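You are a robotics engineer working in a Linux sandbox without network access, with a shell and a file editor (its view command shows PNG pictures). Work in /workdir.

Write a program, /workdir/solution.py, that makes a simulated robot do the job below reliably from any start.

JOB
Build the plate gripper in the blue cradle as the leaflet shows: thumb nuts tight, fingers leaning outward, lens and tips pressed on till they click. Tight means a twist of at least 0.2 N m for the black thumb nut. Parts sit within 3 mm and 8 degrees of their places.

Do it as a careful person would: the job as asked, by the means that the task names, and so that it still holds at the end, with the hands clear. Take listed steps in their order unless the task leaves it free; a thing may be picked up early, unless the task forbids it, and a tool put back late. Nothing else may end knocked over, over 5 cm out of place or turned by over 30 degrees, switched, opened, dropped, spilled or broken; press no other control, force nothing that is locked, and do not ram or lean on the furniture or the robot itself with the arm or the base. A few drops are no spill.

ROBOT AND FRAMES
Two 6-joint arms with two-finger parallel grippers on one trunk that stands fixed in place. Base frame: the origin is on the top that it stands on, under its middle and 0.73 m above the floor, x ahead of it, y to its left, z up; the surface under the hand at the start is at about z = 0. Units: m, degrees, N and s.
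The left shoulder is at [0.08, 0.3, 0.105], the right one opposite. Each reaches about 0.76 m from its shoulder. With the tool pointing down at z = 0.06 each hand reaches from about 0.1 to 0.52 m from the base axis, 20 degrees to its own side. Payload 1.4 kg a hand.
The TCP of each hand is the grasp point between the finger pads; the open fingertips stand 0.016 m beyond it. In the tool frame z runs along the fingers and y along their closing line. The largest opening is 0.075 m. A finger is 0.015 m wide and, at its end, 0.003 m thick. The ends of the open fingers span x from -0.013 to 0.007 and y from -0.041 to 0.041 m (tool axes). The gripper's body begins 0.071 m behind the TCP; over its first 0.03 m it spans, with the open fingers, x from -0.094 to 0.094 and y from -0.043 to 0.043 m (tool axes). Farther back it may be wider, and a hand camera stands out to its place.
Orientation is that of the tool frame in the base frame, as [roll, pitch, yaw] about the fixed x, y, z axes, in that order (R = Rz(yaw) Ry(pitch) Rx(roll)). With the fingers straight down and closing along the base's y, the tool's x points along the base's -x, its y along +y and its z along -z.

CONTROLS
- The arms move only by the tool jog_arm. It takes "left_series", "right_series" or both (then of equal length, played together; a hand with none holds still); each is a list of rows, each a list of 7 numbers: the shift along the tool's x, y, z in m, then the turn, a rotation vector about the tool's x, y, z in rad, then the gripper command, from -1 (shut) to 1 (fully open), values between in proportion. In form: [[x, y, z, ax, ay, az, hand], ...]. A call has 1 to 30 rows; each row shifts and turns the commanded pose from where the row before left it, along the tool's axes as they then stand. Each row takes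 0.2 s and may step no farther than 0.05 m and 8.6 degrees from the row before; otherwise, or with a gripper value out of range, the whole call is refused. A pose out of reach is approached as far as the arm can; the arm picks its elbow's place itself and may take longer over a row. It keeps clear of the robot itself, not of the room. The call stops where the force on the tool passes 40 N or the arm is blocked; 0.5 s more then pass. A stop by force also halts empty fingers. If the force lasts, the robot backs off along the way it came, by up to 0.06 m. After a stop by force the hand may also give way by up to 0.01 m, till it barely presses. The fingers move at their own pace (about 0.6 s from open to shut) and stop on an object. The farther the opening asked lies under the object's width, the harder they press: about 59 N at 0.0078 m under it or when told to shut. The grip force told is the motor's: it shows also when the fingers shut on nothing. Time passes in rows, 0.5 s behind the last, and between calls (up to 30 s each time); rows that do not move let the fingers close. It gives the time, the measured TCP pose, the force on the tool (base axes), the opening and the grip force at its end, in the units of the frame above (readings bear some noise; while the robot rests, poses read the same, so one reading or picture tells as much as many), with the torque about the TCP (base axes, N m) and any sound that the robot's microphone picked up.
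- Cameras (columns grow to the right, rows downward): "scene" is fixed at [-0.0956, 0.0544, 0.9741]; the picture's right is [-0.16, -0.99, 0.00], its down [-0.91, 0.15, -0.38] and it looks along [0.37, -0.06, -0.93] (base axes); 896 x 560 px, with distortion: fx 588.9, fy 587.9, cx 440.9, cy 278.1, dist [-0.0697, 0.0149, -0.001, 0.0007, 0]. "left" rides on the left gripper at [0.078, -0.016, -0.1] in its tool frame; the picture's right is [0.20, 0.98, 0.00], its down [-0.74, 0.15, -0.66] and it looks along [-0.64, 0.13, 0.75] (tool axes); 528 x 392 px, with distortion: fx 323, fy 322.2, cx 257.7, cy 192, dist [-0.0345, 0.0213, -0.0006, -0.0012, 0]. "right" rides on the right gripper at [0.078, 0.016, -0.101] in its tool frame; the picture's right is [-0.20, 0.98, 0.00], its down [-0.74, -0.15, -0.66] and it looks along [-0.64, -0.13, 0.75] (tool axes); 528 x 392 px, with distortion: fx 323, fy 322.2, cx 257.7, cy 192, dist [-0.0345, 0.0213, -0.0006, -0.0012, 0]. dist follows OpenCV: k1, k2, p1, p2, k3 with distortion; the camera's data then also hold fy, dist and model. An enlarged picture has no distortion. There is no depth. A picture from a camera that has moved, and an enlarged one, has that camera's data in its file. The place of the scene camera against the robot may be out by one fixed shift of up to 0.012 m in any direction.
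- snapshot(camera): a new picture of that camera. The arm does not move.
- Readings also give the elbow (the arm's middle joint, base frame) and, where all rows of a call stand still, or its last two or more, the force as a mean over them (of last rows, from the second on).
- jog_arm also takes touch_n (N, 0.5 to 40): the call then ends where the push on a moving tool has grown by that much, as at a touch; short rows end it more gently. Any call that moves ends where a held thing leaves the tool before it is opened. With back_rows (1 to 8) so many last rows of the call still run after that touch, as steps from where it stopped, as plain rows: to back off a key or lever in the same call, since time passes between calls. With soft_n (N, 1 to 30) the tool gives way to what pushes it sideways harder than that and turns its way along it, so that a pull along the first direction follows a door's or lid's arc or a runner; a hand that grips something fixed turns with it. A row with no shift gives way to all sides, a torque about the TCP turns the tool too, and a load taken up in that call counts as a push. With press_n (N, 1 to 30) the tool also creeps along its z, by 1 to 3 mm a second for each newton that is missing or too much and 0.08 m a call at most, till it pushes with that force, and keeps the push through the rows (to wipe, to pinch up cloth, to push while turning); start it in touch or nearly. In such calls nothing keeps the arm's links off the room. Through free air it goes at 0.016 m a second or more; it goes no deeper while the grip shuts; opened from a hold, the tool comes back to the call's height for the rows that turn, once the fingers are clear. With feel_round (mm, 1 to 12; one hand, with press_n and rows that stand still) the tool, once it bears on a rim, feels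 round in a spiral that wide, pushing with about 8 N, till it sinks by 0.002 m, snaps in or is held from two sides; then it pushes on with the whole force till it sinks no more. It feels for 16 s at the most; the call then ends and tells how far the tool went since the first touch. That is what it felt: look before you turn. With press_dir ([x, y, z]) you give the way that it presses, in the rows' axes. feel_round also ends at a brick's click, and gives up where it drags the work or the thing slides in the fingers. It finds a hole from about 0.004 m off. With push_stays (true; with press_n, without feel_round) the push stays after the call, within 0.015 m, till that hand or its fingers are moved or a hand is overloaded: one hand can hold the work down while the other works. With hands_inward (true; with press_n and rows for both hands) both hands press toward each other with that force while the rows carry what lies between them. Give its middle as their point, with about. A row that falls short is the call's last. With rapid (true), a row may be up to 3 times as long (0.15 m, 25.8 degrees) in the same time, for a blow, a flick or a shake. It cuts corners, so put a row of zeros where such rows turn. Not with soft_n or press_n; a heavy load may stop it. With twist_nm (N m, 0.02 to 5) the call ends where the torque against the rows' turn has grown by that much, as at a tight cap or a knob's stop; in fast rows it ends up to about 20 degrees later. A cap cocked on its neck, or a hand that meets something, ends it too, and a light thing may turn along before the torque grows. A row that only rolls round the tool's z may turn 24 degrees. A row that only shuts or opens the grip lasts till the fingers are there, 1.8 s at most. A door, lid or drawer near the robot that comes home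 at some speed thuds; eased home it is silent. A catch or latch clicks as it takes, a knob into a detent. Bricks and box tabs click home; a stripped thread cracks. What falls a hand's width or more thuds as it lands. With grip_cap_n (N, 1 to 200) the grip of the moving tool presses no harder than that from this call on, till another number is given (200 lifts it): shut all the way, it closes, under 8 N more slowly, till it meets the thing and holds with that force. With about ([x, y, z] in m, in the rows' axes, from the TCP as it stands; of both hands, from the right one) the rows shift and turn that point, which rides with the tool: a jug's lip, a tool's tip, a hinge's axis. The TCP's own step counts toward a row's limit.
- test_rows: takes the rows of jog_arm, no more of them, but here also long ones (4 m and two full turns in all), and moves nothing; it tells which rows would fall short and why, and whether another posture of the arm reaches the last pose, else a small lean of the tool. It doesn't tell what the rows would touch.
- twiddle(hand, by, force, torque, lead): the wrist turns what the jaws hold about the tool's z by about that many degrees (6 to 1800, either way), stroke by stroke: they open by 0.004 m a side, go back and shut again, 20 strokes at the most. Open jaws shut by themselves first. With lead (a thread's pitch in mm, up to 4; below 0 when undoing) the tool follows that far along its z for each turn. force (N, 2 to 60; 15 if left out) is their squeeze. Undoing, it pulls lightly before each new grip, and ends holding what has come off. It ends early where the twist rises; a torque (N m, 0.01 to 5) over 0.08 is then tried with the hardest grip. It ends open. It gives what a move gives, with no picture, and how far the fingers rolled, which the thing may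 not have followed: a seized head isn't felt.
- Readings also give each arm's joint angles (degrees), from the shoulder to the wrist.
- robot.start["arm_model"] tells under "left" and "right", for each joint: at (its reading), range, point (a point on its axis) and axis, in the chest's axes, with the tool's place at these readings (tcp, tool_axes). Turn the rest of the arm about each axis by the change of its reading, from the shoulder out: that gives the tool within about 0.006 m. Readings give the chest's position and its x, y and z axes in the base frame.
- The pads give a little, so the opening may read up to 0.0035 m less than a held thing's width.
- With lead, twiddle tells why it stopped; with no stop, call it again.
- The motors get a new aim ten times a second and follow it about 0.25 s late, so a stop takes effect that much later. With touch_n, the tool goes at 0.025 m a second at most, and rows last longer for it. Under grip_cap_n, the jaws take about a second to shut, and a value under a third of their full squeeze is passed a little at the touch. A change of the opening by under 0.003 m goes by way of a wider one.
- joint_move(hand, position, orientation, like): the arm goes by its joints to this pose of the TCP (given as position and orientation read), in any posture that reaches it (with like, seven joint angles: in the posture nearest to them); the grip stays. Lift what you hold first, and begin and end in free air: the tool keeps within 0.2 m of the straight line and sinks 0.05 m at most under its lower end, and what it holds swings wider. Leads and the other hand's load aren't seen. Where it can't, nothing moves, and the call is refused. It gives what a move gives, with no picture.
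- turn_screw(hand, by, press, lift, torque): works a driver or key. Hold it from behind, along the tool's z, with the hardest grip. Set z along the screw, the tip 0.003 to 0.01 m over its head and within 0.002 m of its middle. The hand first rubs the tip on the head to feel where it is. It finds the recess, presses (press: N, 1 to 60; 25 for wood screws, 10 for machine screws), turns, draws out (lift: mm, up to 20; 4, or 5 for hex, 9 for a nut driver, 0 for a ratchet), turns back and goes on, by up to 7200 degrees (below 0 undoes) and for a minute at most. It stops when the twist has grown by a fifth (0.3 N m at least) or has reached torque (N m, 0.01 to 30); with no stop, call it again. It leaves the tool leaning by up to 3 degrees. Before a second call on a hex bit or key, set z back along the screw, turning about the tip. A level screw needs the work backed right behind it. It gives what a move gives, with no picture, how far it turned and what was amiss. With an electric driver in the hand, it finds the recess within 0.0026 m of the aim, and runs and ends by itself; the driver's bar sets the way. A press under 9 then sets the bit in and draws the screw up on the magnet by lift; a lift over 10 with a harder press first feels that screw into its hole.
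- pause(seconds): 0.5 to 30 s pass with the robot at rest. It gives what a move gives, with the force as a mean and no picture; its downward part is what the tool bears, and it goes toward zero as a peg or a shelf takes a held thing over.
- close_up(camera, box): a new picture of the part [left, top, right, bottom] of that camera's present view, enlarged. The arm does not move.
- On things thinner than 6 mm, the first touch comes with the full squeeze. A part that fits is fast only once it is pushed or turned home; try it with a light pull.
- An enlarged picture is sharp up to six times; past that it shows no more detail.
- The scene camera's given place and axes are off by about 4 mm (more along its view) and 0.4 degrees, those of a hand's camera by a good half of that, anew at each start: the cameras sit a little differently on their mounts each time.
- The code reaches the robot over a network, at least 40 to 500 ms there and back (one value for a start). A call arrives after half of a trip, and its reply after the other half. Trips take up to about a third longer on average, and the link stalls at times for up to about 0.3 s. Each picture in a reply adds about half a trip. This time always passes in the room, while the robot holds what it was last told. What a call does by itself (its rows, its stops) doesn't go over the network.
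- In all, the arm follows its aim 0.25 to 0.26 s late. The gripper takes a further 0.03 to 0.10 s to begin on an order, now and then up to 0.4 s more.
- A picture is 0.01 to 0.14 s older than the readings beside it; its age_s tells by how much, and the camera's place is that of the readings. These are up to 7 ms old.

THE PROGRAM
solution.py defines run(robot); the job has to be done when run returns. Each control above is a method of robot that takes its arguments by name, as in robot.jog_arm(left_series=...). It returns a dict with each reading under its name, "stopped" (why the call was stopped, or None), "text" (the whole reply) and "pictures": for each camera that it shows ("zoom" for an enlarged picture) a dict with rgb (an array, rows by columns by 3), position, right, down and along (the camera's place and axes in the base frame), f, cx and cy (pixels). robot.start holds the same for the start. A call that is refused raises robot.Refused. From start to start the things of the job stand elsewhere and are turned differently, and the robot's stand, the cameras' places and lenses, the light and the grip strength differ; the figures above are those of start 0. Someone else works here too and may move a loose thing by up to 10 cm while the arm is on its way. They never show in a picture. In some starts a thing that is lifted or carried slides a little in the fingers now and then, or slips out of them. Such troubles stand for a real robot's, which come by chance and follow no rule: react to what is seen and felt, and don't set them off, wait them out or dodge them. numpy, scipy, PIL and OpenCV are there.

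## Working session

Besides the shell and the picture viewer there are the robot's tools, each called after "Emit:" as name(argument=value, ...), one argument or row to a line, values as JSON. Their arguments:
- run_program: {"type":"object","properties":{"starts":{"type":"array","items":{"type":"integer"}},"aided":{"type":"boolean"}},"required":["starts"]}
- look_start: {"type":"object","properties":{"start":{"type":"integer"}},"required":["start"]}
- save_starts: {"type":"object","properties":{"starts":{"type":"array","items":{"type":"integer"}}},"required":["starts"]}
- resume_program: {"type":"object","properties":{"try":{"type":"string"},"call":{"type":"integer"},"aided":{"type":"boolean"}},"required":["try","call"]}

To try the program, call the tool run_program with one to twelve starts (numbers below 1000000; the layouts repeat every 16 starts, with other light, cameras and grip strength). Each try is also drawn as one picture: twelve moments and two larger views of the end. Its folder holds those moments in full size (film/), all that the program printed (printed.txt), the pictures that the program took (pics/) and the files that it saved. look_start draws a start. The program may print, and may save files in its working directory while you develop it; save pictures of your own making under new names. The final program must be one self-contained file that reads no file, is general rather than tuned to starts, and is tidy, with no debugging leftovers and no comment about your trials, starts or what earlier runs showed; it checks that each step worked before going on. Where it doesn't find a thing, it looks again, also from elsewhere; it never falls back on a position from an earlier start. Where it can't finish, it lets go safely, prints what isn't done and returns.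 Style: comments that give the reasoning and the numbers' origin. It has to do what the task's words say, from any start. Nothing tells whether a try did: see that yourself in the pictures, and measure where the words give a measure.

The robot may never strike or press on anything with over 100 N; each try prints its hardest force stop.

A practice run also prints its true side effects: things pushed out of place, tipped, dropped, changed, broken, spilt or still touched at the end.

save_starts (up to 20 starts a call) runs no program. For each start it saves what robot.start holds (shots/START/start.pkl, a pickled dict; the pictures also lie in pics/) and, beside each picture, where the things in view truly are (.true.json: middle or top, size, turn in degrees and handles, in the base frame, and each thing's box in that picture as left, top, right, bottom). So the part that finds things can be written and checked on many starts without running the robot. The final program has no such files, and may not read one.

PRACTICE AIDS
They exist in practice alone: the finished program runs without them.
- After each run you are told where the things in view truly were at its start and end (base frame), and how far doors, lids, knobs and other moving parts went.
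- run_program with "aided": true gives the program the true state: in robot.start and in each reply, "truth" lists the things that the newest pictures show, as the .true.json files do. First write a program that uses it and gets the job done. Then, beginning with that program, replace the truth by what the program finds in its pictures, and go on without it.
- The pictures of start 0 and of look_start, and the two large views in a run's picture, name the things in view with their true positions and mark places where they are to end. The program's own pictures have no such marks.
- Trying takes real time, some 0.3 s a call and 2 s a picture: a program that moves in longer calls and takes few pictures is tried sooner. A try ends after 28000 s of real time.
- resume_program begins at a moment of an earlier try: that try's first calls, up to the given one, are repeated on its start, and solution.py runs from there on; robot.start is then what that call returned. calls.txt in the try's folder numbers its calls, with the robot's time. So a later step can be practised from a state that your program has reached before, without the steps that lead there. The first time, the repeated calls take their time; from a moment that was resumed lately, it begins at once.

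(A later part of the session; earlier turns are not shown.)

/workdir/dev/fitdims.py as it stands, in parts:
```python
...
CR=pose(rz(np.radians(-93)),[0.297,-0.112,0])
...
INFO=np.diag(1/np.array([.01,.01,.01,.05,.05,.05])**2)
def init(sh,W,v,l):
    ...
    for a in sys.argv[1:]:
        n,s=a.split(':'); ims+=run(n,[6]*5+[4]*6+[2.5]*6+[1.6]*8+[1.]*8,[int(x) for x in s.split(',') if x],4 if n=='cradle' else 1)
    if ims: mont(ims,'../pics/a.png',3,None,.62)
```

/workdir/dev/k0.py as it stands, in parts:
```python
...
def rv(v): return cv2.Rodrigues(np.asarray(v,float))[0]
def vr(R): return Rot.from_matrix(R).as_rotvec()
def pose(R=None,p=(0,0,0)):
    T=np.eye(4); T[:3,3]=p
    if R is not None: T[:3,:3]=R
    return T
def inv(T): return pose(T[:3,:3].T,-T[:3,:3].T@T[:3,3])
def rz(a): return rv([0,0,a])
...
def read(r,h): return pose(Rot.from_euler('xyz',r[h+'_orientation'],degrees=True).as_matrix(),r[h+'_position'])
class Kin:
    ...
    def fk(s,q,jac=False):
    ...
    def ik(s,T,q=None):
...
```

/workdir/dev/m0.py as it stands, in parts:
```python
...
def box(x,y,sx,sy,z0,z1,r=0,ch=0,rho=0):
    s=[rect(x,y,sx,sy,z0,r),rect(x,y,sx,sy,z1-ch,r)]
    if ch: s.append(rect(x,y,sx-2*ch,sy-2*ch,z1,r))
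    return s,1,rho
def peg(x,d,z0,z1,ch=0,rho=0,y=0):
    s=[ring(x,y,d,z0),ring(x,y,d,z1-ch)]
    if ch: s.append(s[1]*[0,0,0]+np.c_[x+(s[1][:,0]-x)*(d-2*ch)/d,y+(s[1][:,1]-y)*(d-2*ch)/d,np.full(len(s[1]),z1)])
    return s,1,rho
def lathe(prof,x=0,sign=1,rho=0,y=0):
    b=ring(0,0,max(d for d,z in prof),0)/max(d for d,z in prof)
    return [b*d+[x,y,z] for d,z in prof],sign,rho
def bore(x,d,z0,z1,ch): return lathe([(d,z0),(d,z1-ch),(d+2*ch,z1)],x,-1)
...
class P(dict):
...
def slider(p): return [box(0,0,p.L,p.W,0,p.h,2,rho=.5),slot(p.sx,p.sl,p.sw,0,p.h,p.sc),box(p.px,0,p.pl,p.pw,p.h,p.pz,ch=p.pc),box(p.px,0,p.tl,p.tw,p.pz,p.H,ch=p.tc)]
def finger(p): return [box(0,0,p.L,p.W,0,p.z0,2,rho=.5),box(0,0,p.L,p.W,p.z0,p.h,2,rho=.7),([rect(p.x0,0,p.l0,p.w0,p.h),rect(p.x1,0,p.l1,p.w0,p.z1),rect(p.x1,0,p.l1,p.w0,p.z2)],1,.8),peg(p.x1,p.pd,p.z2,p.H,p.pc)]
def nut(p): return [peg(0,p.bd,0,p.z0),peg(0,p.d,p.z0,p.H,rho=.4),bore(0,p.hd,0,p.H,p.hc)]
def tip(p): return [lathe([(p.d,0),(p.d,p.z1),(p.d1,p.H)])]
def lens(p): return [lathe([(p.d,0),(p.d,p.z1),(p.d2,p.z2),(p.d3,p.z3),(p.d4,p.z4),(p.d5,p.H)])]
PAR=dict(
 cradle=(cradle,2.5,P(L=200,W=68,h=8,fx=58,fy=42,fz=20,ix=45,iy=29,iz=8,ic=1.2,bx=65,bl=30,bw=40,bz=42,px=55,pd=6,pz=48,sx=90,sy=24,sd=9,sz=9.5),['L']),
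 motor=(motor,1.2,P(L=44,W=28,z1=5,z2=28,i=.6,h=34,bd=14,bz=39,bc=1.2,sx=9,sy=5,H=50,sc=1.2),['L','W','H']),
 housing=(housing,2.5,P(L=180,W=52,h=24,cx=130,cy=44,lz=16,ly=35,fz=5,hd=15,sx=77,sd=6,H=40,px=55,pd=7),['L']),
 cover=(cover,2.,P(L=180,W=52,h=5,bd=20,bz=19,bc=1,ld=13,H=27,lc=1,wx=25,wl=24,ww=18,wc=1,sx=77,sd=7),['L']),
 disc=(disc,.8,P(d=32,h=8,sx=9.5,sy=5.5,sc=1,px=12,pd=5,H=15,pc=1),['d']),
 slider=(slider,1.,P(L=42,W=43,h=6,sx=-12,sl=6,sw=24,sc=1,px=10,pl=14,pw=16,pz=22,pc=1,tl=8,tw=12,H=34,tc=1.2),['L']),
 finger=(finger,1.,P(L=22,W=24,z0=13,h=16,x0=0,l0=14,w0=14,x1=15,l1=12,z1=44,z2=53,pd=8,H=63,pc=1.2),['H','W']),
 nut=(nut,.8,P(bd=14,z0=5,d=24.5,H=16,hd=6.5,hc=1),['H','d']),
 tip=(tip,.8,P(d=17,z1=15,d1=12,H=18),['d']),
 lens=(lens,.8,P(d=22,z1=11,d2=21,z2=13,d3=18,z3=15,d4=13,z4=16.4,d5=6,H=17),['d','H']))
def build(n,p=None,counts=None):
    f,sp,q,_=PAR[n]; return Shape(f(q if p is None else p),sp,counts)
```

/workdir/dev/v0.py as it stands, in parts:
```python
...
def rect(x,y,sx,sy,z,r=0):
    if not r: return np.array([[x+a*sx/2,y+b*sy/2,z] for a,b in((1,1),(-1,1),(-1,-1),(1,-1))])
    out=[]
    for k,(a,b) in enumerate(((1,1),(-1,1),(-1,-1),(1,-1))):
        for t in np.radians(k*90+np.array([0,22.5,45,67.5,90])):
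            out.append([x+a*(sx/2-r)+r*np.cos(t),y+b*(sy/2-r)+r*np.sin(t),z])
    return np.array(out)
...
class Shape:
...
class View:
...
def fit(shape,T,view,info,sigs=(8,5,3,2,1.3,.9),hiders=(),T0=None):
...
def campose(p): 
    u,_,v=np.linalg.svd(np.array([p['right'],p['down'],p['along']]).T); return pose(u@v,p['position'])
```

View /workdir/pics/a.png

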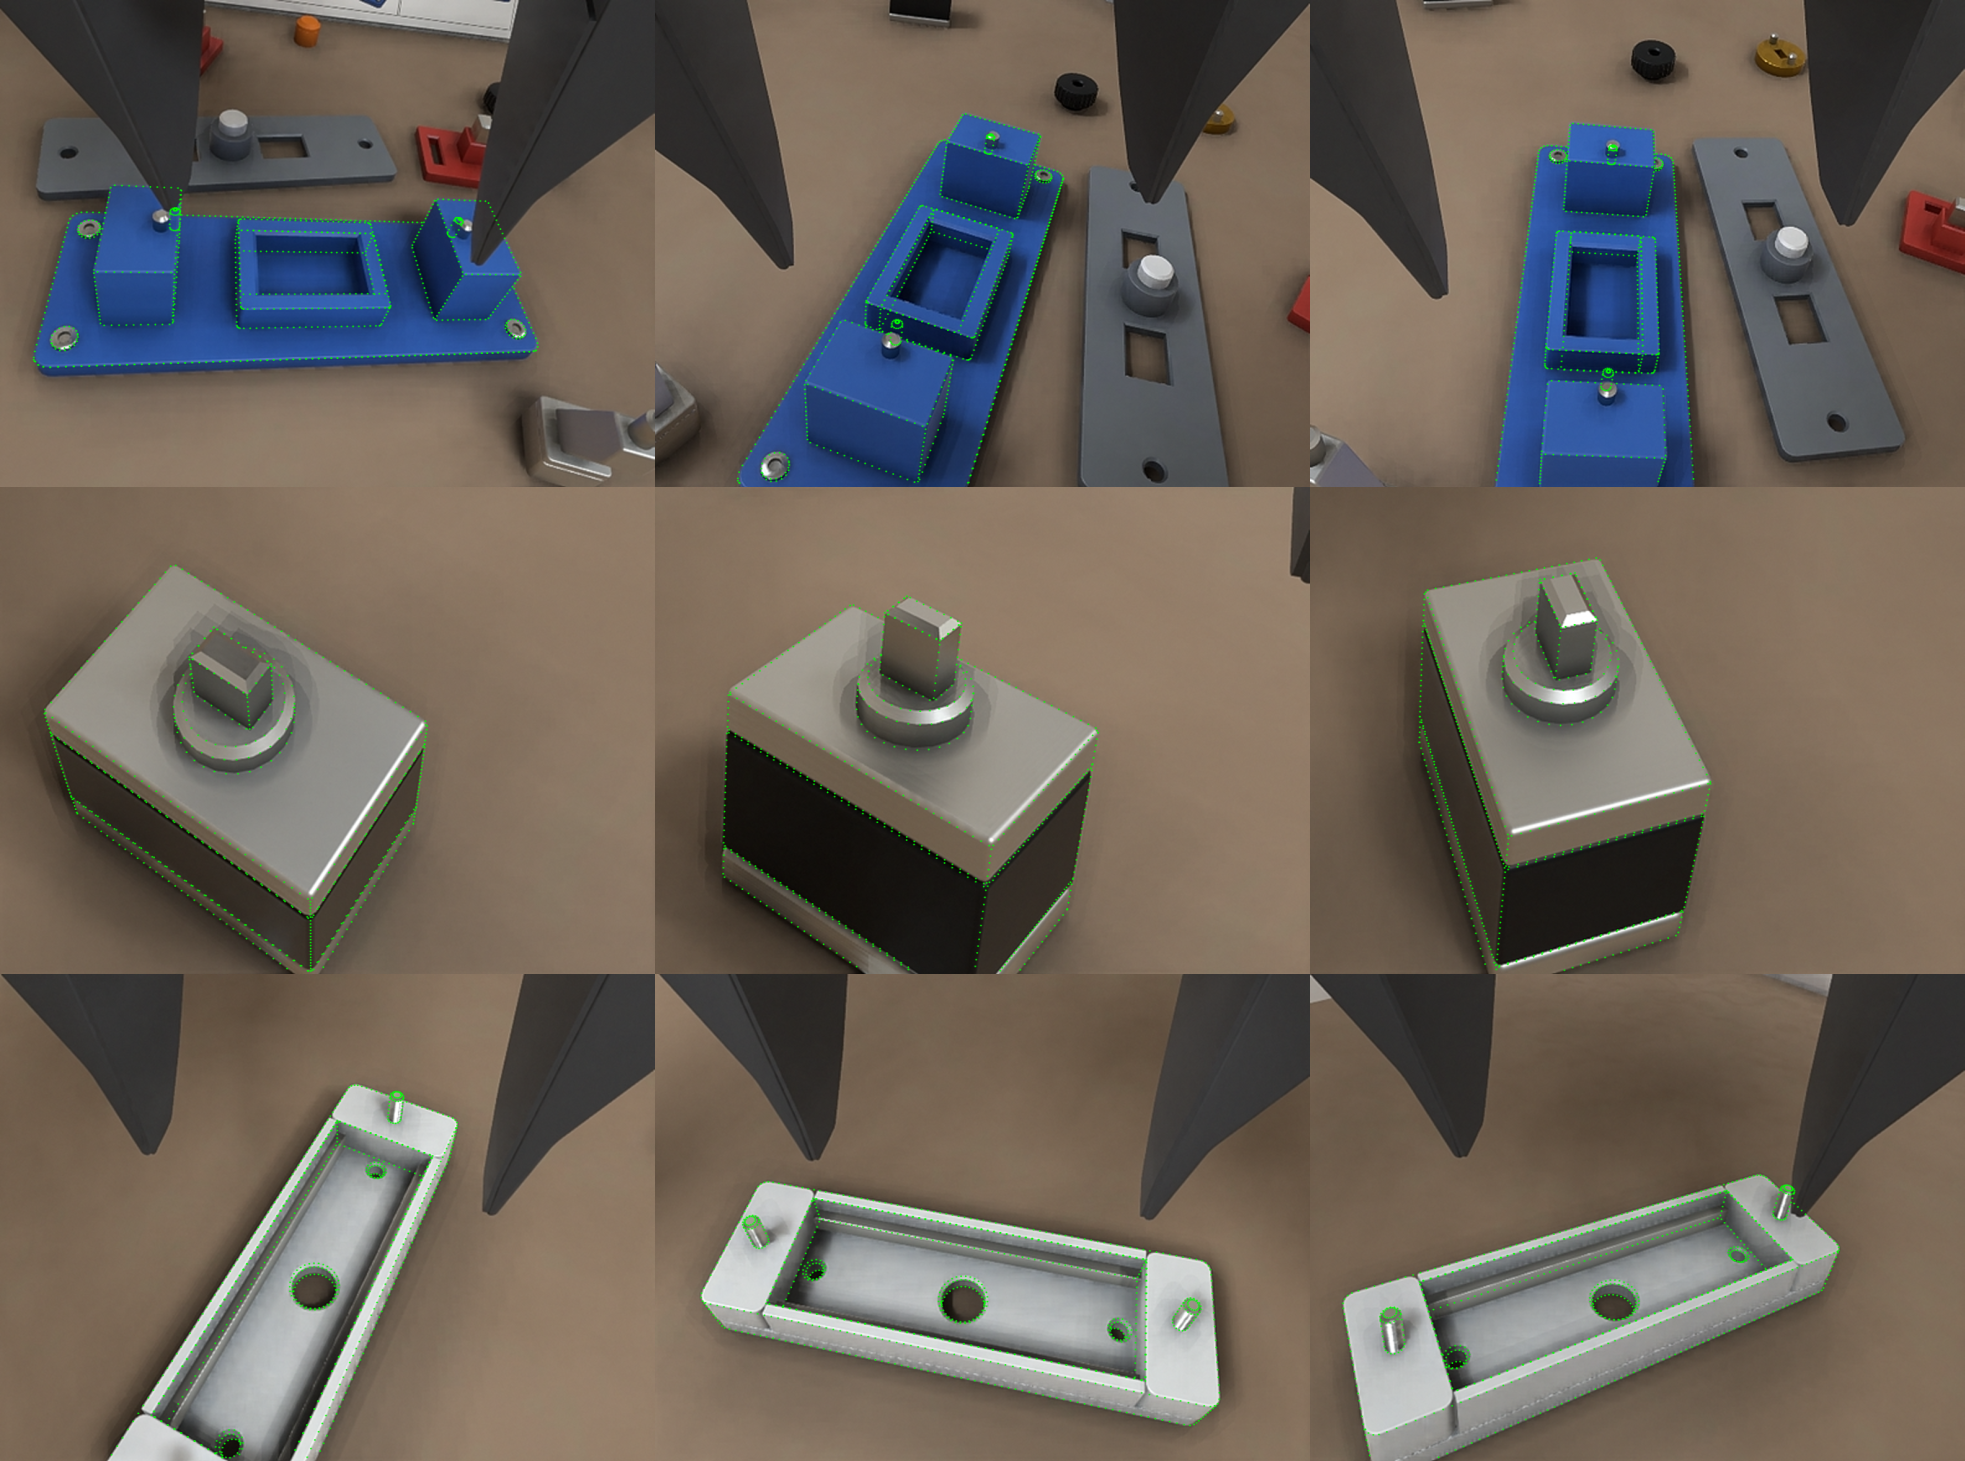

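```bash
cd /workdir/dev; python3 - <<'EOF'
import re
s=open('m0.py').read()
s=s.replace("P(L=200,W=68,h=8,fx=58,fy=42,fz=20,ix=45,iy=29,iz=8,ic=1.2,bx=65,bl=30,bw=40,bz=42,px=55,pd=6,pz=48,sx=90,sy=24,sd=9,sz=9.5),['L']","P(L=200,W=70,h=8,fx=60,fy=44,fz=22,ix=45,iy=29,iz=8,ic=1.2,bx=67,bl=26,bw=40,bz=42,px=60,pd=6,pz=48,sx=91,sy=25,sd=9,sz=9.5),['L']")
s=s.replace("P(L=44,W=28,z1=5,z2=28,i=.6,h=34,bd=14,bz=39,bc=1.2,sx=9,sy=5,H=50,sc=1.2),['L','W','H']","P(L=44,W=28,z1=6,z2=27,i=0,h=33,bd=16,bz=39,bc=1.2,sx=9,sy=5,H=50,sc=1.2),['L','W','H','i']")
s=s.replace("P(L=180,W=52,h=24,cx=130,cy=44,lz=16,ly=35,fz=5,hd=15,sx=77,sd=6,H=40,px=55,pd=7),['L']","P(L=180,W=52,h=24,cx=132,cy=44,lz=17,ly=36,fz=7,hd=17,sx=78,sd=6,H=40,px=60,pd=7),['L','H']")
s=s.replace("wc=1,sx=77,sd=7","wc=1,sx=78,sd=7")
open('m0.py','w').write(s)
s=open('fitdims.py').read()
s=s.replace("[6]*5+[4]*6+[2.5]*6+[1.6]*8+[1.]*8","eval(os.environ.get('SIG','[2]*5+[1.4]*8+[1.]*8'))").replace(",.62)",",.5)")
s="import os; os.environ['OPENBLAS_NUM_THREADS']='1'\n"+s
open('fitdims.py','w').write(s)
EOF
python3 fitdims.py cradle: motor: housing: & SIG='[5]*6+[3]*6+[2]*6+[1.3]*8' python3 fitdims.py cover:1,3 disc:0,1 slider:0,1 finger:1,3 nut:3 tip:2 lens:1,4; wait
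```

```text
cradle P(L=200.00,W=70.09,h=7.45,fx=59.93,fy=44.04,fz=21.59,ix=44.79,iy=28.82,iz=8.57,ic=1.40,bx=66.94,bl=25.87,bw=39.70,bz=41.70,px=59.97,pd=5.83,pz=48.87,sx=91.02,sy=24.94,sd=8.58,sz=9.05)
[0.72 0.78 0.69 0.79 0.75 0.76 0.75 0.76 0.66 0.78 0.78 0.74 0.69]
motor P(L=44.00,W=28.00,z1=5.85,z2=27.04,i=0.00,h=33.70,bd=15.84,bz=39.09,bc=1.21,sx=9.03,sy=5.03,H=50.00,sc=1.04)
[0.71 0.76 0.76 0.69 0.73]
housing P(L=180.00,W=52.14,h=24.18,cx=131.91,cy=43.84,lz=16.77,ly=35.61,fz=7.63,hd=16.86,sx=77.97,sd=5.58,H=40.00,px=60.07,pd=6.90)
[0.76 0.75 0.79 0.73 0.78]
cover P(L=180.00,W=51.73,h=0.37,bd=21.54,bz=14.45,bc=0.01,ld=13.69,H=20.71,lc=-0.10,wx=28.95,wl=24.95,ww=17.35,wc=0.16,sx=77.86,sd=6.65)
[0.81 0.79 0.78 0.73 0.77 0.68 0.81]
disc P(d=32.00,h=7.72,sx=9.71,sy=5.66,sc=0.77,px=11.53,pd=5.01,H=13.80,pc=-0.02)
[0.74 0.75 0.75]
slider P(L=42.00,W=42.58,h=6.42,sx=-12.01,sl=5.97,sw=24.03,sc=0.93,px=8.92,pl=14.09,pw=16.03,pz=20.68,pc=0.00,tl=7.86,tw=12.03,H=32.15,tc=-0.02)
[0.76 0.75 0.78 0.74 0.7 ]
finger P(L=24.14,W=24.00,z0=16.81,h=16.93,x0=2.13,l0=19.95,w0=14.03,x1=13.90,l1=12.26,z1=51.81,z2=52.84,pd=7.87,H=63.00,pc=0.01)
[0.7  0.6  0.72 0.57 0.68 0.62 0.61 0.66 0.5 ]
nut P(bd=14.00,z0=5.23,d=24.50,H=16.00,hd=6.61,hc=0.76)
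[0.61 0.64 0.62 0.67]
tip P(d=17.00,z1=14.76,d1=12.02,H=17.31)
[0.87 0.86 0.84 0.85]
lens P(d=22.00,z1=11.52,d2=19.66,z2=13.76,d3=18.60,z3=14.23,d4=13.07,z4=16.30,d5=6.00,H=17.00)
[0.69 0.59 0.59 0.59 0.64 0.8 ]
```

View /workdir/pics/a.png

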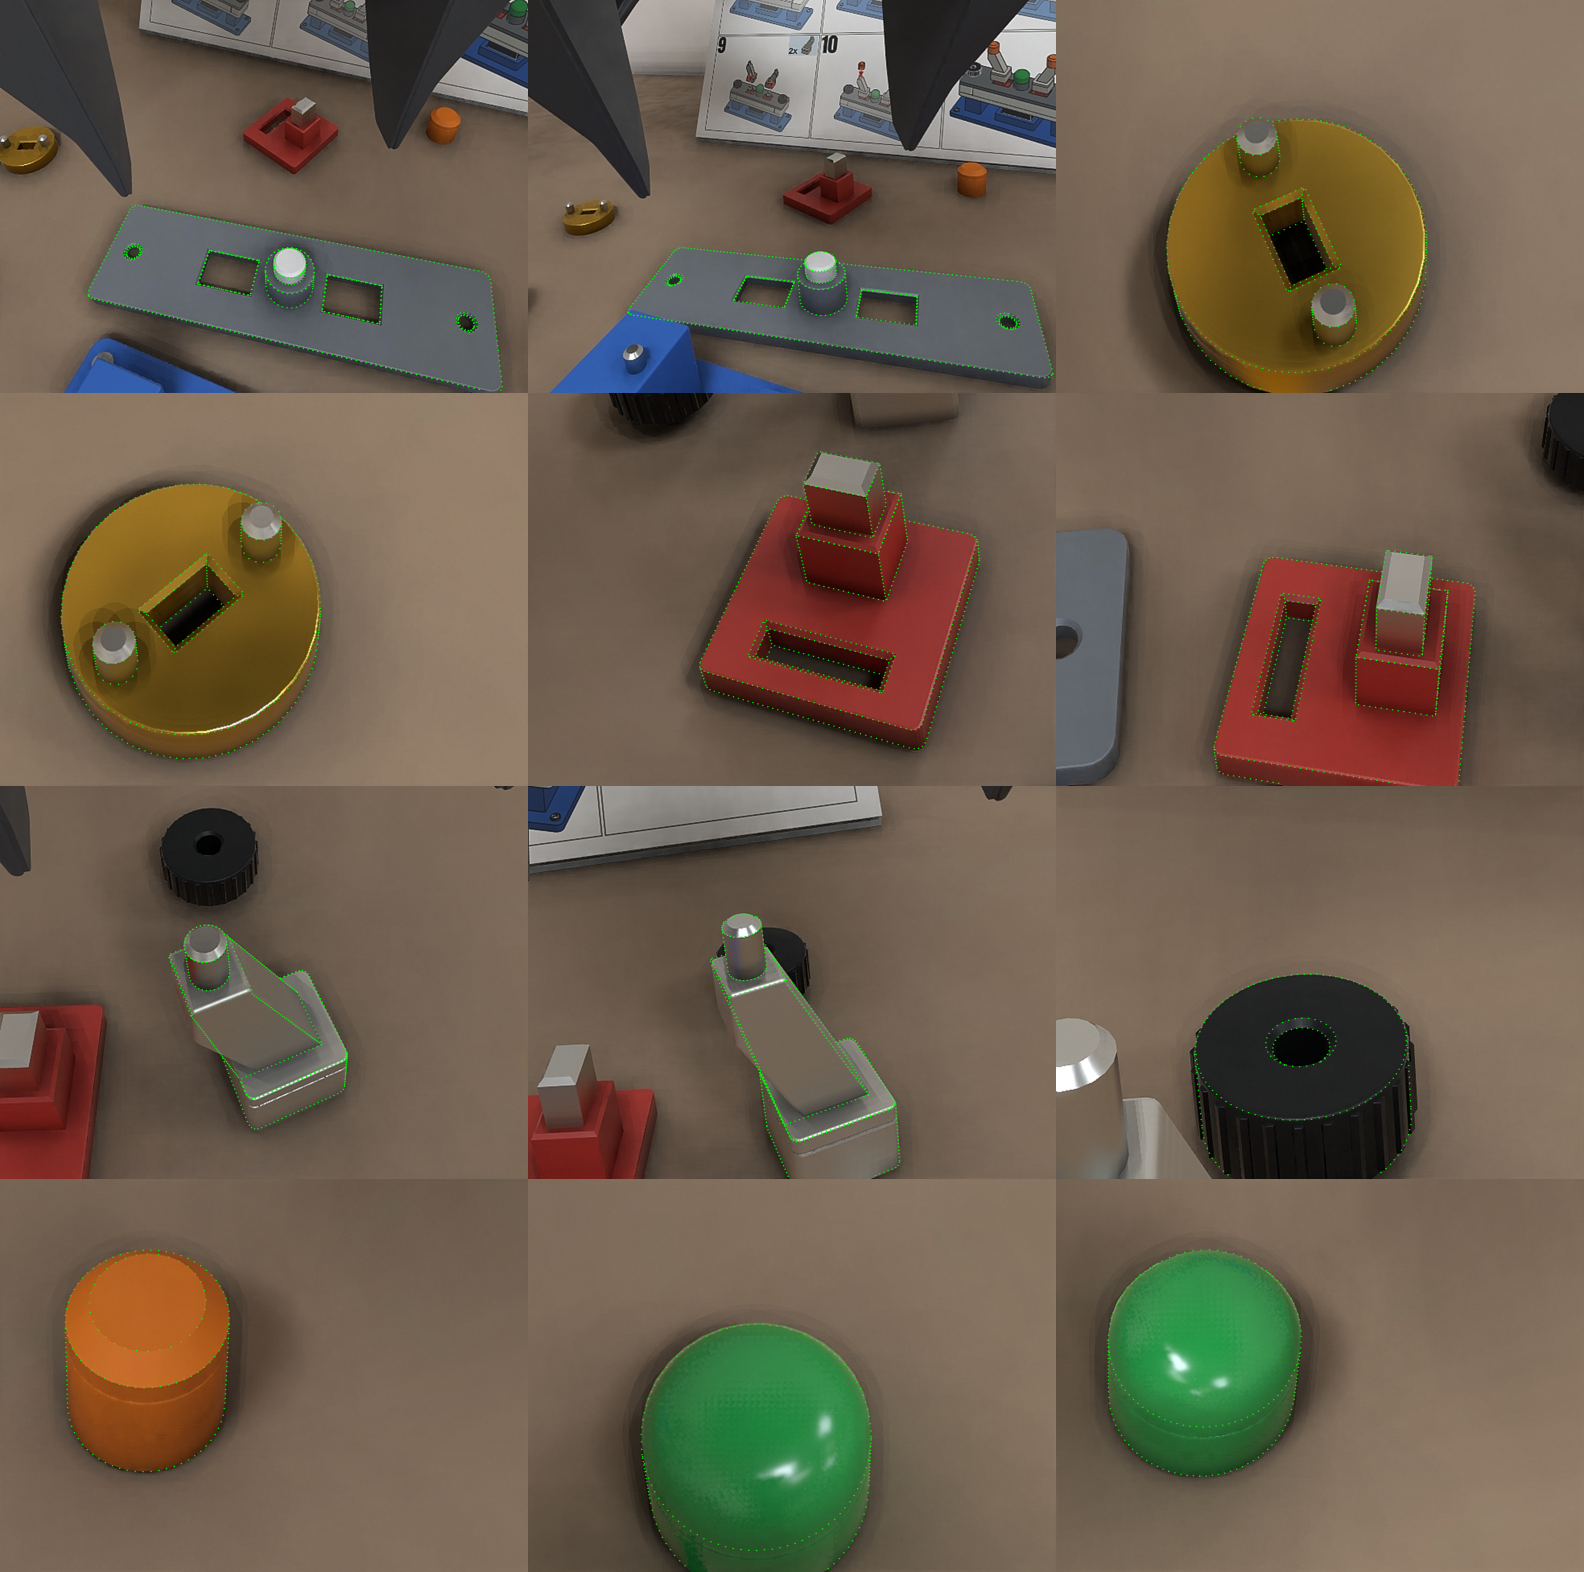

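```bash
cd /workdir/dev; python3 - <<'EOF'
s=open('m0.py').read()
a=s.index('def finger'); b=s.index('def build')
s=s[:a]+'''def finger(p):
    t=(p.z1-p.h)/(p.z2-p.h); a0,a2,b0,b2=p.a0,p.x1-p.l1/2,p.b0,p.x1+p.l1/2; a1=a0+t*(a2-a0)
    sec=lambda a,b,z: rect((a+b)/2,0,b-a,p.w0,z)
    return [box(0,0,p.L,p.W,0,p.z0,2,rho=.4),box(0,0,p.L,p.W,p.z0,p.h,2,rho=.7),([sec(a0,b0,p.h),sec(a1,b2,p.z1),sec(a2,b2,p.z2)],1,.8),peg(p.x1,p.pd,p.z2,p.H,p.pc)]
def nut(p): return [peg(0,p.bd,0,p.z0),lathe([(p.dr,p.z0),(p.dr,p.z1),(p.d,p.z1+.3),(p.d,p.H)],rho=.3),bore(0,p.hd,0,p.H,p.hc)]
def tip(p): return [lathe([(p.d,0),(p.d,p.z0)]),lathe([(p.d,p.z0),(p.d,p.z1),(p.d1,p.H)])]
def lens(p): return [lathe([(p.d,0),(p.d,p.z0)]),lathe([(p.d,p.z0),(p.d,p.z1),(p.d2,p.z2),(p.d3,p.z3),(p.d4,p.z4),(p.d5,p.H)])]
PAR=dict(
 cradle=(cradle,2.5,P(L=200,W=70,h=8,fx=60,fy=44,fz=22,ix=45,iy=29,iz=8,ic=1.2,bx=67,bl=26,bw=40,bz=42,px=60,pd=6,pz=49,sx=91,sy=25,sd=9,sz=9.5),['L']),
 motor=(motor,1.2,P(L=44,W=28,z1=6,z2=27,i=0,h=34,bd=16,bz=39,bc=1.2,sx=9,sy=5,H=50,sc=1.2),['L','W','H','i']),
 housing=(housing,2.5,P(L=180,W=52,h=24,cx=132,cy=44,lz=17,ly=36,fz=7,hd=17,sx=78,sd=6,H=40,px=60,pd=7),['L','H']),
 cover=(cover,2.,P(L=180,W=52,h=6,bd=22,bz=20,bc=0,ld=14,H=27,lc=1,wx=29,wl=24,ww=17,wc=1,sx=78,sd=7),['L','bc','lc','wc']),
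 disc=(disc,.8,P(d=32,h=8,sx=9.7,sy=5.7,sc=.8,px=11.5,pd=5,H=15,pc=1),['d']),
 slider=(slider,1.,P(L=42,W=43,h=7,sx=-12,sl=6,sw=24,sc=1,px=9,pl=14,pw=16,pz=22,pc=1,tl=8,tw=12,H=34,tc=1.2),['L']),
 finger=(finger,1.,P(L=24,W=24,z0=14,h=17,a0=-8,b0=8,w0=14,x1=14,l1=12,z1=42,z2=53,pd=8,H=64,pc=1.2),['L','W']),
 nut=(nut,.8,P(bd=14,z0=5,d=24,dr=24.6,z1=15,H=16,hd=6.5,hc=.8),['H','d','bd']),
 tip=(tip,.8,P(d=17,z0=12,z1=15,d1=12,H=17.5),['d']),
 lens=(lens,.8,P(d=22,z0=9,z1=11.5,d2=21,z2=13.3,d3=18.6,z3=15,d4=13,z4=16.4,d5=6,H=17),['d','H','d2','d3','d4','d5']))
'''+s[b:]
open('m0.py','w').write(s)
EOF
SIG='[1.3]*6+[1]*8' python3 fitdims.py cover:1,3 disc:0 slider:0 & SIG='[3]*4+[2]*6+[1.3]*8' python3 fitdims.py finger:1,2,3,4,7,8 nut:0,3 tip: lens:4; wait
```

```text
cover P(L=180.00,W=52.15,h=5.49,bd=21.88,bz=19.33,bc=0.00,ld=13.97,H=26.64,lc=1.00,wx=29.07,wl=24.85,ww=17.38,wc=1.00,sx=77.97,sd=6.67)
[0.66 0.74 0.69 0.7  0.72 0.63 0.74]
disc P(d=32.00,h=7.70,sx=9.69,sy=5.65,sc=0.77,px=11.52,pd=5.04,H=14.89,pc=1.03)
[0.73 0.75 0.74]
slider P(L=42.00,W=42.55,h=6.39,sx=-12.02,sl=5.99,sw=24.01,sc=0.94,px=8.94,pl=14.03,pw=15.97,pz=21.39,pc=0.82,tl=8.02,tw=11.97,H=33.35,tc=1.20)
[0.76 0.78 0.78 0.75 0.75]
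finger P(L=24.00,W=24.00,z0=12.58,h=16.56,a0=-7.84,b0=7.77,w0=13.82,x1=13.97,l1=12.01,z1=40.22,z2=52.14,pd=7.86,H=63.54,pc=1.17)
[0.67 0.58 0.61 0.56 0.59 0.57 0.58 0.55 0.46]
nut P(bd=14.00,z0=5.34,d=24.00,dr=23.64,z1=15.67,H=16.00,hd=6.48,hc=0.73)
[0.65 0.66 0.63 0.66]
tip P(d=17.00,z0=12.12,z1=14.67,d1=12.01,H=17.21)
[0.73 0.71 0.72 0.77]
lens P(d=22.00,z0=9.07,z1=11.25,d2=21.00,z2=12.28,d3=18.60,z3=14.79,d4=13.00,z4=16.40,d5=6.00,H=17.00)
[0.56 0.46 0.46 0.48 0.46 0.57]
```

View /workdir/pics/a.png

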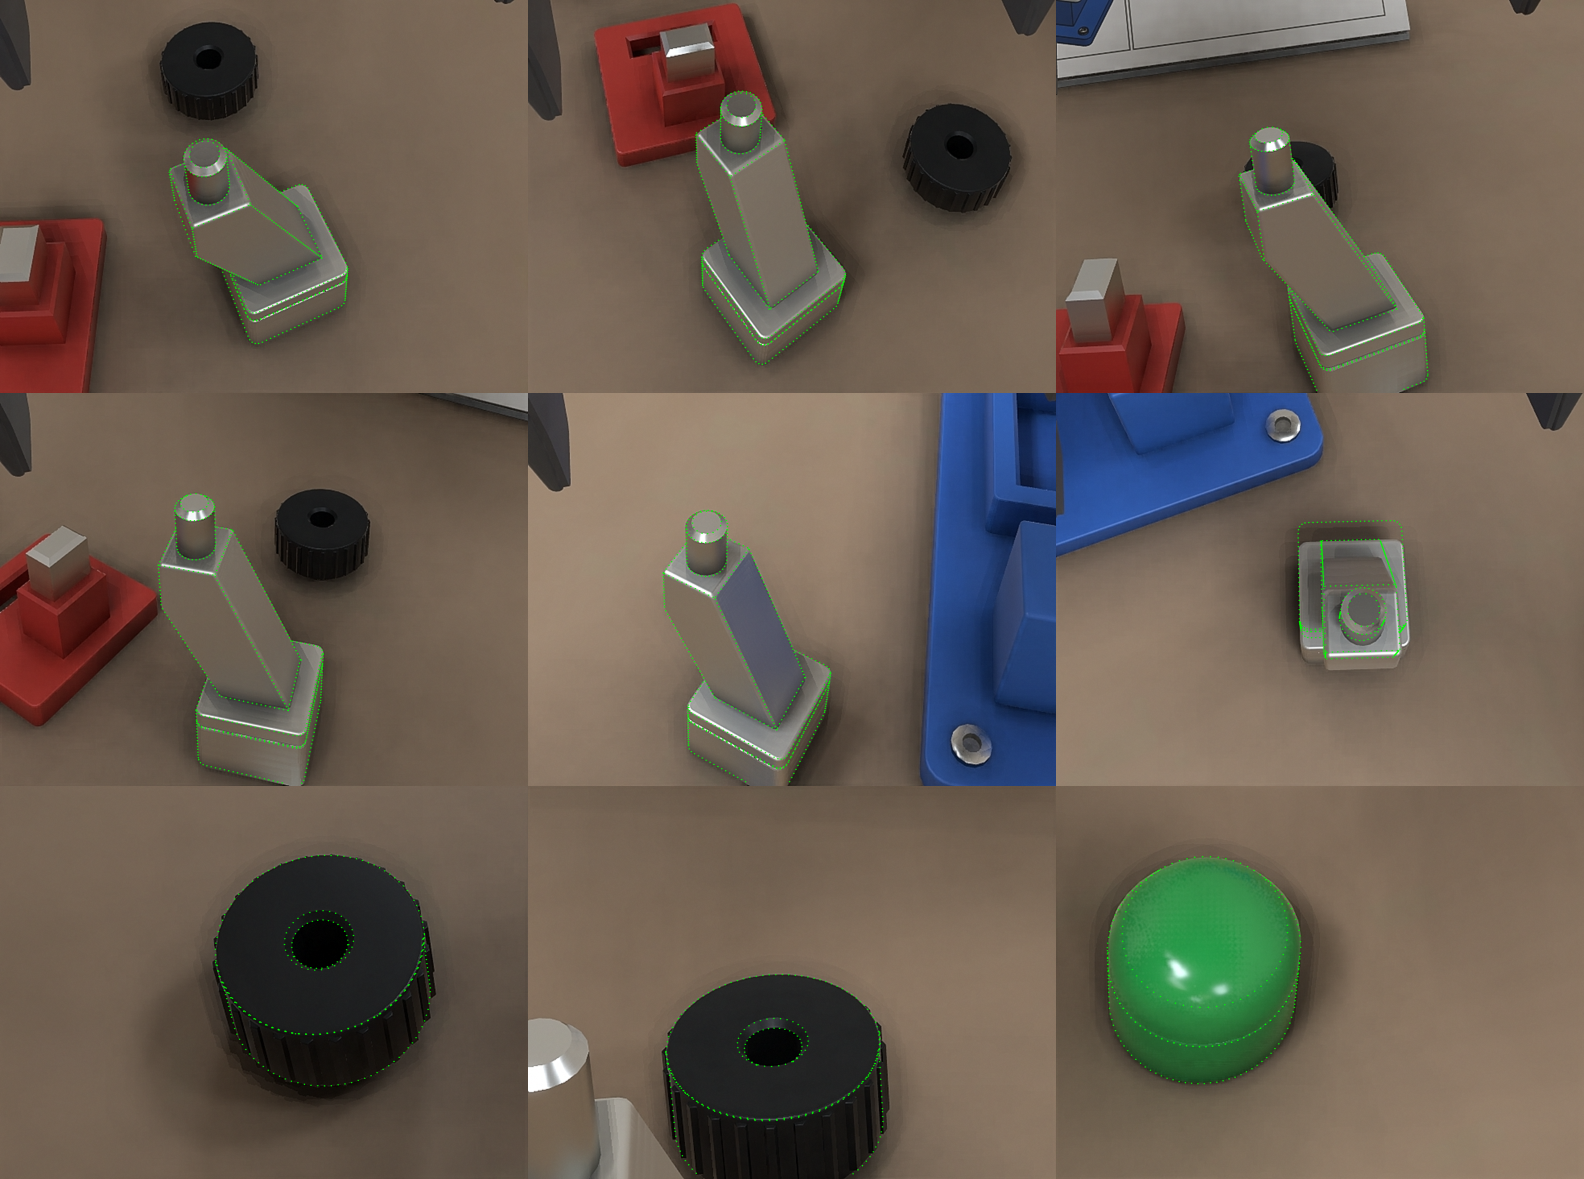

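```bash
cd /workdir/dev; cat > shapes0.py <<'EOF'
from m0 import *
def lift(L,z=.4):
    return [([np.where((s[:,2:]==0)&(np.arange(3)==2),z,s) for s in secs],sg,rho) for secs,sg,rho in L]
def nut(p): return [peg(0,14,0,4),peg(0,24,4.2,16,rho=.3),bore(0,6.5,0,16,.75)]
D=dict(cradle=(cradle,2.5,P(L=200,W=70,h=8,fx=60,fy=44,fz=22,ix=44.8,iy=28.8,iz=8.5,ic=1.4,bx=67,bl=25.9,bw=39.8,bz=42.1,px=60,pd=5.9,pz=49.2,sx=91,sy=25,sd=8.6,sz=9.5)),
 motor=(motor,1.2,P(L=44,W=28,z1=6.1,z2=27.3,i=0,h=34,bd=15.9,bz=39.4,bc=1.2,sx=9,sy=5,H=50.2,sc=1.05)),
 housing=(housing,2.5,P(L=180,W=52,h=24.4,cx=132,cy=43.8,lz=17,ly=35.6,fz=7.9,hd=16.9,sx=78,sd=5.6,H=40.2,px=60,pd=6.9)),
 cover=(cover,2.,P(L=180,W=52,h=6,bd=22,bz=19.8,bc=0,ld=14,H=27.1,lc=1,wx=29,wl=24.9,ww=17.4,wc=1,sx=78,sd=6.7)),
 disc=(disc,.8,P(d=32,h=8,sx=9.7,sy=5.7,sc=.8,px=11.5,pd=5,H=15.2,pc=1)),
 slider=(slider,1.,P(L=42,W=42.6,h=7,sx=-12,sl=6,sw=24,sc=.95,px=9,pl=14,pw=16,pz=22,pc=.8,tl=8,tw=12,H=34,tc=1.2)),
 finger=(finger,1.,P(L=24,W=24,z0=13,h=17,a0=-7.85,b0=7.85,w0=13.9,x1=14,l1=12,z1=40.6,z2=52.6,pd=7.9,H=63.9,pc=1.2)),
 nut=(nut,.8,P()),tip=(tip,.8,P(d=17,z0=12.5,z1=15,d1=12,H=17.6)),lens=(lens,.8,P(d=22,z0=9.2,z1=11.4,d2=20.9,z2=13,d3=18.4,z3=14.9,d4=13,z4=16.4,d5=6,H=17)))
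SH={k:Shape(lift(f(p)),sp) for k,(f,sp,p) in D.items()}
EOF
cat > cal0.py <<'EOF'
import os; os.environ['OPENBLAS_NUM_THREADS']='1'
from fitdims import *
from shapes0 import SH
out=[]
for l in L2[:52]:
    v=View(l['pic']); sh=SH['cradle']; T=init(sh,CR,v,l); T,s,H=fit(sh,T,v,INFO,sigs=(2,1.3,1,1))
    C=campose(l['pic']); Ct=CR@inv(T)
    out.append(dict(h=l['h'],T=T,s=s,H=H,read=l['read'],C=C,cmd=l['cmd']))
    print(l['h'],round(s,2),np.array(l['read'][l['h']+'_joint angles']),(Ct[:3,3]-C[:3,3])*1e3,np.degrees(vr(Ct[:3,:3]@C[:3,:3].T)))
pickle.dump(out,open('cal0.pkl','wb'))
EOF
python3 cal0.py | awk 'NR%2'
```

```text
left 0.71 [58.9 35.6  0.  60.1 72.7 87.7 38.8] [-2.31  7.59  0.21] [-1.88 -0.36 -1.81]
left 0.67 [43.8 36.6  0.  72.1 62.1 56.4 77.8] [-0.48  5.99  1.61] [-1.01 -0.63 -1.9 ]
left 0.77 [ 87.3  24.5   0.   79.2  70.6 115.1  38.1] [-4.09 12.78 -1.68] [-2.52  0.51 -1.58]
left 0.77 [ 63.3  19.9   0.   80.2  67.   99.4 -64.8] [-0.43  6.29 -2.86] [-2.14 -0.49 -1.66]
left 0.68 [ 55.3   1.9   0.   99.7  53.8  83.4 -42.4] [ 5.29  6.85 -1.95] [-2.11 -0.29 -1.56]
left 0.63 [50.6 17.4  0.  87.6 53.5 69.5 98.9] [-1.26  8.84  3.9 ] [-1.35 -0.77 -1.69]
left 0.78 [ 70.8  -6.2   0.  106.2  52.9  95.3  27.3] [ 3.58 12.09  2.5 ] [-2.21  0.44 -1.74]
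left 0.73 [55.5 19.2  0.  63.9 77.1 80.7 68.6] [ 2.27 10.21  3.8 ] [-1.86 -0.39 -1.39]
left 0.74 [ 52.1  10.7   0.   83.6  65.7  78.9 -44. ] [5.51 6.06 0.3 ] [-1.56 -0.39 -1.53]
left 0.7 [64.9 26.5  0.  66.6 71.6 94.3 73.6] [-1.39  9.45  3.3 ] [-1.98 -0.27 -1.56]
left 0.75 [ 77.7  14.3   0.   76.3  73.7 105.1  56.9] [-1.17 12.66  1.63] [-2.26  0.22 -1.78]
left 0.75 [ 45.1  13.4   0.   87.3  59.1  65.6 -71.9] [4.2  3.02 1.2 ] [-1.24 -0.65 -1.71]
left 0.74 [ 44.7   0.4   0.   98.6  65.6  68.7 -17.3] [7.69 7.68 0.2 ] [-1.28 -0.87 -1.81]
right 0.68 [ 51.4   4.4   0.   98.4  77.2 101.  -43.4] [-15.99  18.49  -3.68] [ 4.26 -4.07 -2.62]
right 0.76 [ 20.7  -3.2   0.  103.4  77.5  77.7 -97.2] [-14.86  10.56   6.91] [ 1.55 -5.84 -2.53]
right 0.76 [32.3  5.1  0.  97.8 73.  84.7 21.6] [-11.73  18.76  -5.  ] [ 2.35 -5.44 -2.86]
right 0.66 [  0.3  -6.    0.  105.1  82.6  58.1 -57. ] [-15.44   9.88  -4.42] [-0.65 -5.99 -2.52]
right 0.69 [24.8 17.6  0.  88.6 84.6 73.6 12.1] [-15.49  15.03  -9.44] [ 1.63 -6.13 -2.47]
right 0.77 [ 35.   -4.7   0.  110.1  64.8  86.9  25.3] [-11.79  21.9   -4.  ] [ 2.4  -5.3  -2.62]
right 0.76 [ 55.6 -11.3   0.  100.5  80.1 102.7  53.7] [-11.72  31.34   0.98] [ 4.01 -3.83 -3.08]
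right 0.78 [ 26.8  -6.2   0.   98.9  83.6  87.8 -73.5] [-17.01  13.44   2.34] [ 2.27 -5.39 -2.83]
right 0.67 [ 42.1  -9.    0.  114.5  67.   94.9 -51.3] [-16.64  18.73  -1.59] [ 3.55 -4.9  -2.4 ]
right 0.74 [ 83.9 -40.7   0.  124.   76.2 119.4  72.2] [-21.84  37.15   7.95] [ 5.94 -1.22 -2.74]
right 0.7 [ 55.2 -19.6   0.  124.2  59.9 101.3  43. ] [-12.4   30.78   1.02] [ 4.06 -3.67 -3.01]
right 0.69 [46.1 12.7  0.  88.7 82.6 98.1 99.7] [-6.36 23.39  6.79] [ 3.29 -4.65 -2.29]
right 0.72 [54.4 -8.9  0.  98.  85.1 93.1 53.1] [-11.71  30.75  -0.26] [ 3.93 -3.91 -3.05]
```

```bash
cd /workdir/dev; cat > cal1.py <<'EOF'
from k0 import *
from scipy.optimize import least_squares
np.set_printoptions(precision=2,suppress=True,linewidth=200)
D=pickle.load(open('cal0.pkl','rb')); _,_,S=pickle.load(open('../runs/005_start0/log.pkl','rb'))
K={h:Kin(S,h) for h in('left','right')}
for d in D:
    h=d['h'];k=K[h]; T=read(d['read'],h); d['q']=k.ik(T,np.radians(d['read'][h+'_joint angles'])[[0,1,3,4,5,6]])[0]; d['M']=inv(T)@d['C']
    d['qc']=k.ik(d['cmd'],d['q'])[0]
    F,J,Pt,A=k.fk(d['q'],True)
    ms=[(1.5,(Pt[1]+Pt[2])/2,1),(1.,(Pt[2]+Pt[3])/2,2),(.45,Pt[4],3),(.4,Pt[5],4),(.7,F[:3,3]-.1*F[:3,2],5)]
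    d['tau']=np.array([sum(A[j]@np.cross(p-Pt[j],[0,0,-9.81*m]) for m,p,n in ms if n>=j) for j in range(6)])
def tw(x): return pose(rv(x[3:]),x[:3])
def res(x,use):
    W=pose(rz(x[2]),[x[0],x[1],0]); R=[]
    for d in D:
        y=x[3:].reshape(2,-1)[int(d['h']=='right')]; k=K[d['h']]
        q=d['q']+y[:6]+use[0]*y[12:18]*d['tau']*.01+use[1]*y[18:24]*np.tanh((d['qc']-d['q'])/.004)+use[2]*y[24:30]*(d['q']-k.at)+use[4]*y[36:42]*np.tanh(d['tau']/.1)
        T=tw(y[30:36]*use[3])@k.fk(q)@d['M']@tw(y[6:12]); P=inv(T)@W
        R.append(np.r_[(P[:3,3]-d['T'][:3,3])*1e3,np.degrees(vr(P[:3,:3]@d['T'][:3,:3].T))*4])
    return np.array(R)
pr=np.r_[[.1]*6,[.003]*3,[.005]*3,[1]*6,[.01]*6,[.02]*6,[.003]*3,[.01]*3,[.01]*6]
for use in([0,0,0,0,0],[1,0,0,0,0],[1,1,0,0,0],[1,0,1,0,0],[1,0,0,1,0],[1,0,0,0,1],[1,1,0,0,1]):
    x=np.r_[.297,-.112,np.radians(-93),np.zeros(84)]
    r=least_squares(lambda x:np.r_[res(x,use).ravel()/.5,x[3:]/np.tile(pr,2)],x,loss='soft_l1',max_nfev=12); x=r.x; R=res(x,use)
    print(use,'rms',R.std(0)/[1,1,1,4,4,4],'cradle',x[:2]*1e3,np.degrees(x[2]))
    for y in x[3:].reshape(2,-1):
        print('   off',np.degrees(y[:6]),'mount',y[6:9]*1e3,np.degrees(y[9:12]),*[v for u,v in zip(use,(y[12:18],np.degrees(y[18:24]),y[24:30]*100,np.r_[y[30:33]*1e3,np.degrees(y[33:36])],np.degrees(y[36:42]))) if u])
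print(np.array([d['tau'] for d in D]).mean(0),np.array([d['tau'] for d in D]).std(0))
EOF
OPENBLAS_NUM_THREADS=1 python3 cal1.py
```

```text
[0, 0, 0, 0, 0] rms [3.49 1.85 2.67 0.47 0.42 0.39] cradle [ 306.06 -123.97] -91.36874640748847
   off [-0.03  0.16 -0.9  -1.29 -0.23  0.14] mount [-0.56 -0.47  3.47] [ 0.19 -0.02 -0.19]
   off [ 0.21 -1.39 -1.58 -2.01  0.23  0.67] mount [ 1.73 -8.79  1.85] [-0.66 -0.52  0.36]
[1, 0, 0, 0, 0] rms [3.49 1.85 2.67 0.47 0.42 0.39] cradle [ 306.09 -123.95] -91.36776651680056
   off [-0.03  0.16 -0.9  -1.29 -0.23  0.14] mount [-0.55 -0.46  3.47] [ 0.19 -0.02 -0.19] [-0.  0. -0. -0.  0.  0.]
   off [ 0.21 -1.39 -1.57 -2.01  0.23  0.67] mount [ 1.7  -8.79  1.87] [-0.66 -0.52  0.36] [ 0. -0. -0. -0.  0.  0.]
[1, 1, 0, 0, 0] rms [3.05 1.98 2.55 0.53 0.53 0.4 ] cradle [ 304.56 -124.45] -91.51747160260635
   off [ 0.07  0.15 -0.85 -1.34 -0.29  0.12] mount [-0.61 -0.59  3.02] [ 0.17 -0.01 -0.16] [ 0.  0. -0. -0.  0.  0.] [-0.2  -0.05  0.   -0.04 -0.13 -0.04]
   off [ 0.18 -1.32 -1.57 -1.89  0.17  0.66] mount [ 1.68 -8.56  1.22] [-0.59 -0.54  0.34] [ 0. -0. -0. -0.  0. -0.] [-0.15 -0.04 -0.18 -0.37 -0.29  0.05]
[1, 0, 1, 0, 0] rms [2.8  1.39 2.07 0.45 0.46 0.35] cradle [ 306.99 -122.81] -91.0656721052216
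   off [-0.31  0.12 -0.9  -1.29 -0.3   0.14] mount [-1.12 -0.74  3.23] [ 0.15 -0.03 -0.18] [-0.  0. -0. -0.  0.  0.] [-0.04  0.23  0.53 -0.11 -0.59 -0.03]
   off [ 0.19 -1.24 -1.26 -1.88  0.32  0.7 ] mount [ 2.55 -8.78  3.23] [-0.64 -0.59  0.31] [-0. -0. -0. -0.  0.  0.] [ 0.86  1.16 -1.04  0.22 -0.83  0.09]
[1, 0, 0, 1, 0] rms [2.98 1.25 1.96 0.33 0.24 0.31] cradle [ 301.17 -121.6 ] -92.05138856161498
   off [ 0.26 -0.25 -0.63 -0.78 -0.27  0.02] mount [-1.13  2.   -1.97] [-0.02 -0.08 -0.09] [-0.  0. -0. -0.  0.  0.] [ 2.86 -0.13 -5.35 -0.32  0.22 -0.31]
   off [-0.42 -1.17 -1.56 -1.78  0.35  0.48] mount [ 0.66 -1.8  -2.08] [-0.5  -0.31  0.34] [ 0. -0. -0. -0.  0.  0.] [ -7.03   9.27 -10.44   0.46  -0.96  -0.5 ]
[1, 0, 0, 0, 1] rms [3.96 2.54 3.4  0.97 0.87 0.78] cradle [ 302.26 -125.06] -92.12774319066862
   off [ 0.32 -0.03 -0.41 -0.56 -0.32 -0.09] mount [-0.42  0.74  3.81] [ 0.1  -0.21 -0.06] [-0.  0. -0. -0.  0.  0.] [ 0.   -0.02 -0.41 -0.54 -0.01  0.01]
   off [-0.   -0.6  -0.82 -0.99 -0.14  0.42] mount [ 1.19 -5.77  1.38] [-0.29 -0.23  0.33] [ 0. -0. -0. -0.  0. -0.] [ 0.   -0.55 -0.81 -0.5   0.1  -0.01]
[1, 1, 0, 0, 1] rms [3.57 2.58 3.29 0.98 0.9  0.73] cradle [ 302.04 -124.95] -92.15076523090254
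   off [ 0.37 -0.03 -0.41 -0.56 -0.36 -0.1 ] mount [-0.22  1.11  3.83] [ 0.11 -0.19 -0.04] [ 0.  0. -0. -0.  0.  0.] [-0.16 -0.02 -0.01 -0.05 -0.13 -0.02] [ 0.   -0.03 -0.41 -0.54 -0.02  0.02]
   off [ 0.01 -0.59 -0.83 -0.98 -0.15  0.4 ] mount [ 1.62 -5.4   1.29] [-0.26 -0.21  0.32] [ 0. -0. -0. -0.  0. -0.] [-0.11 -0.05 -0.1  -0.29 -0.16 -0.01] [ 0.   -0.54 -0.83 -0.5   0.05 -0.01]
[ 0.    6.47  5.33  0.31  0.04 -0.01] [0.   2.51 0.26 0.27 0.24 0.06]
```

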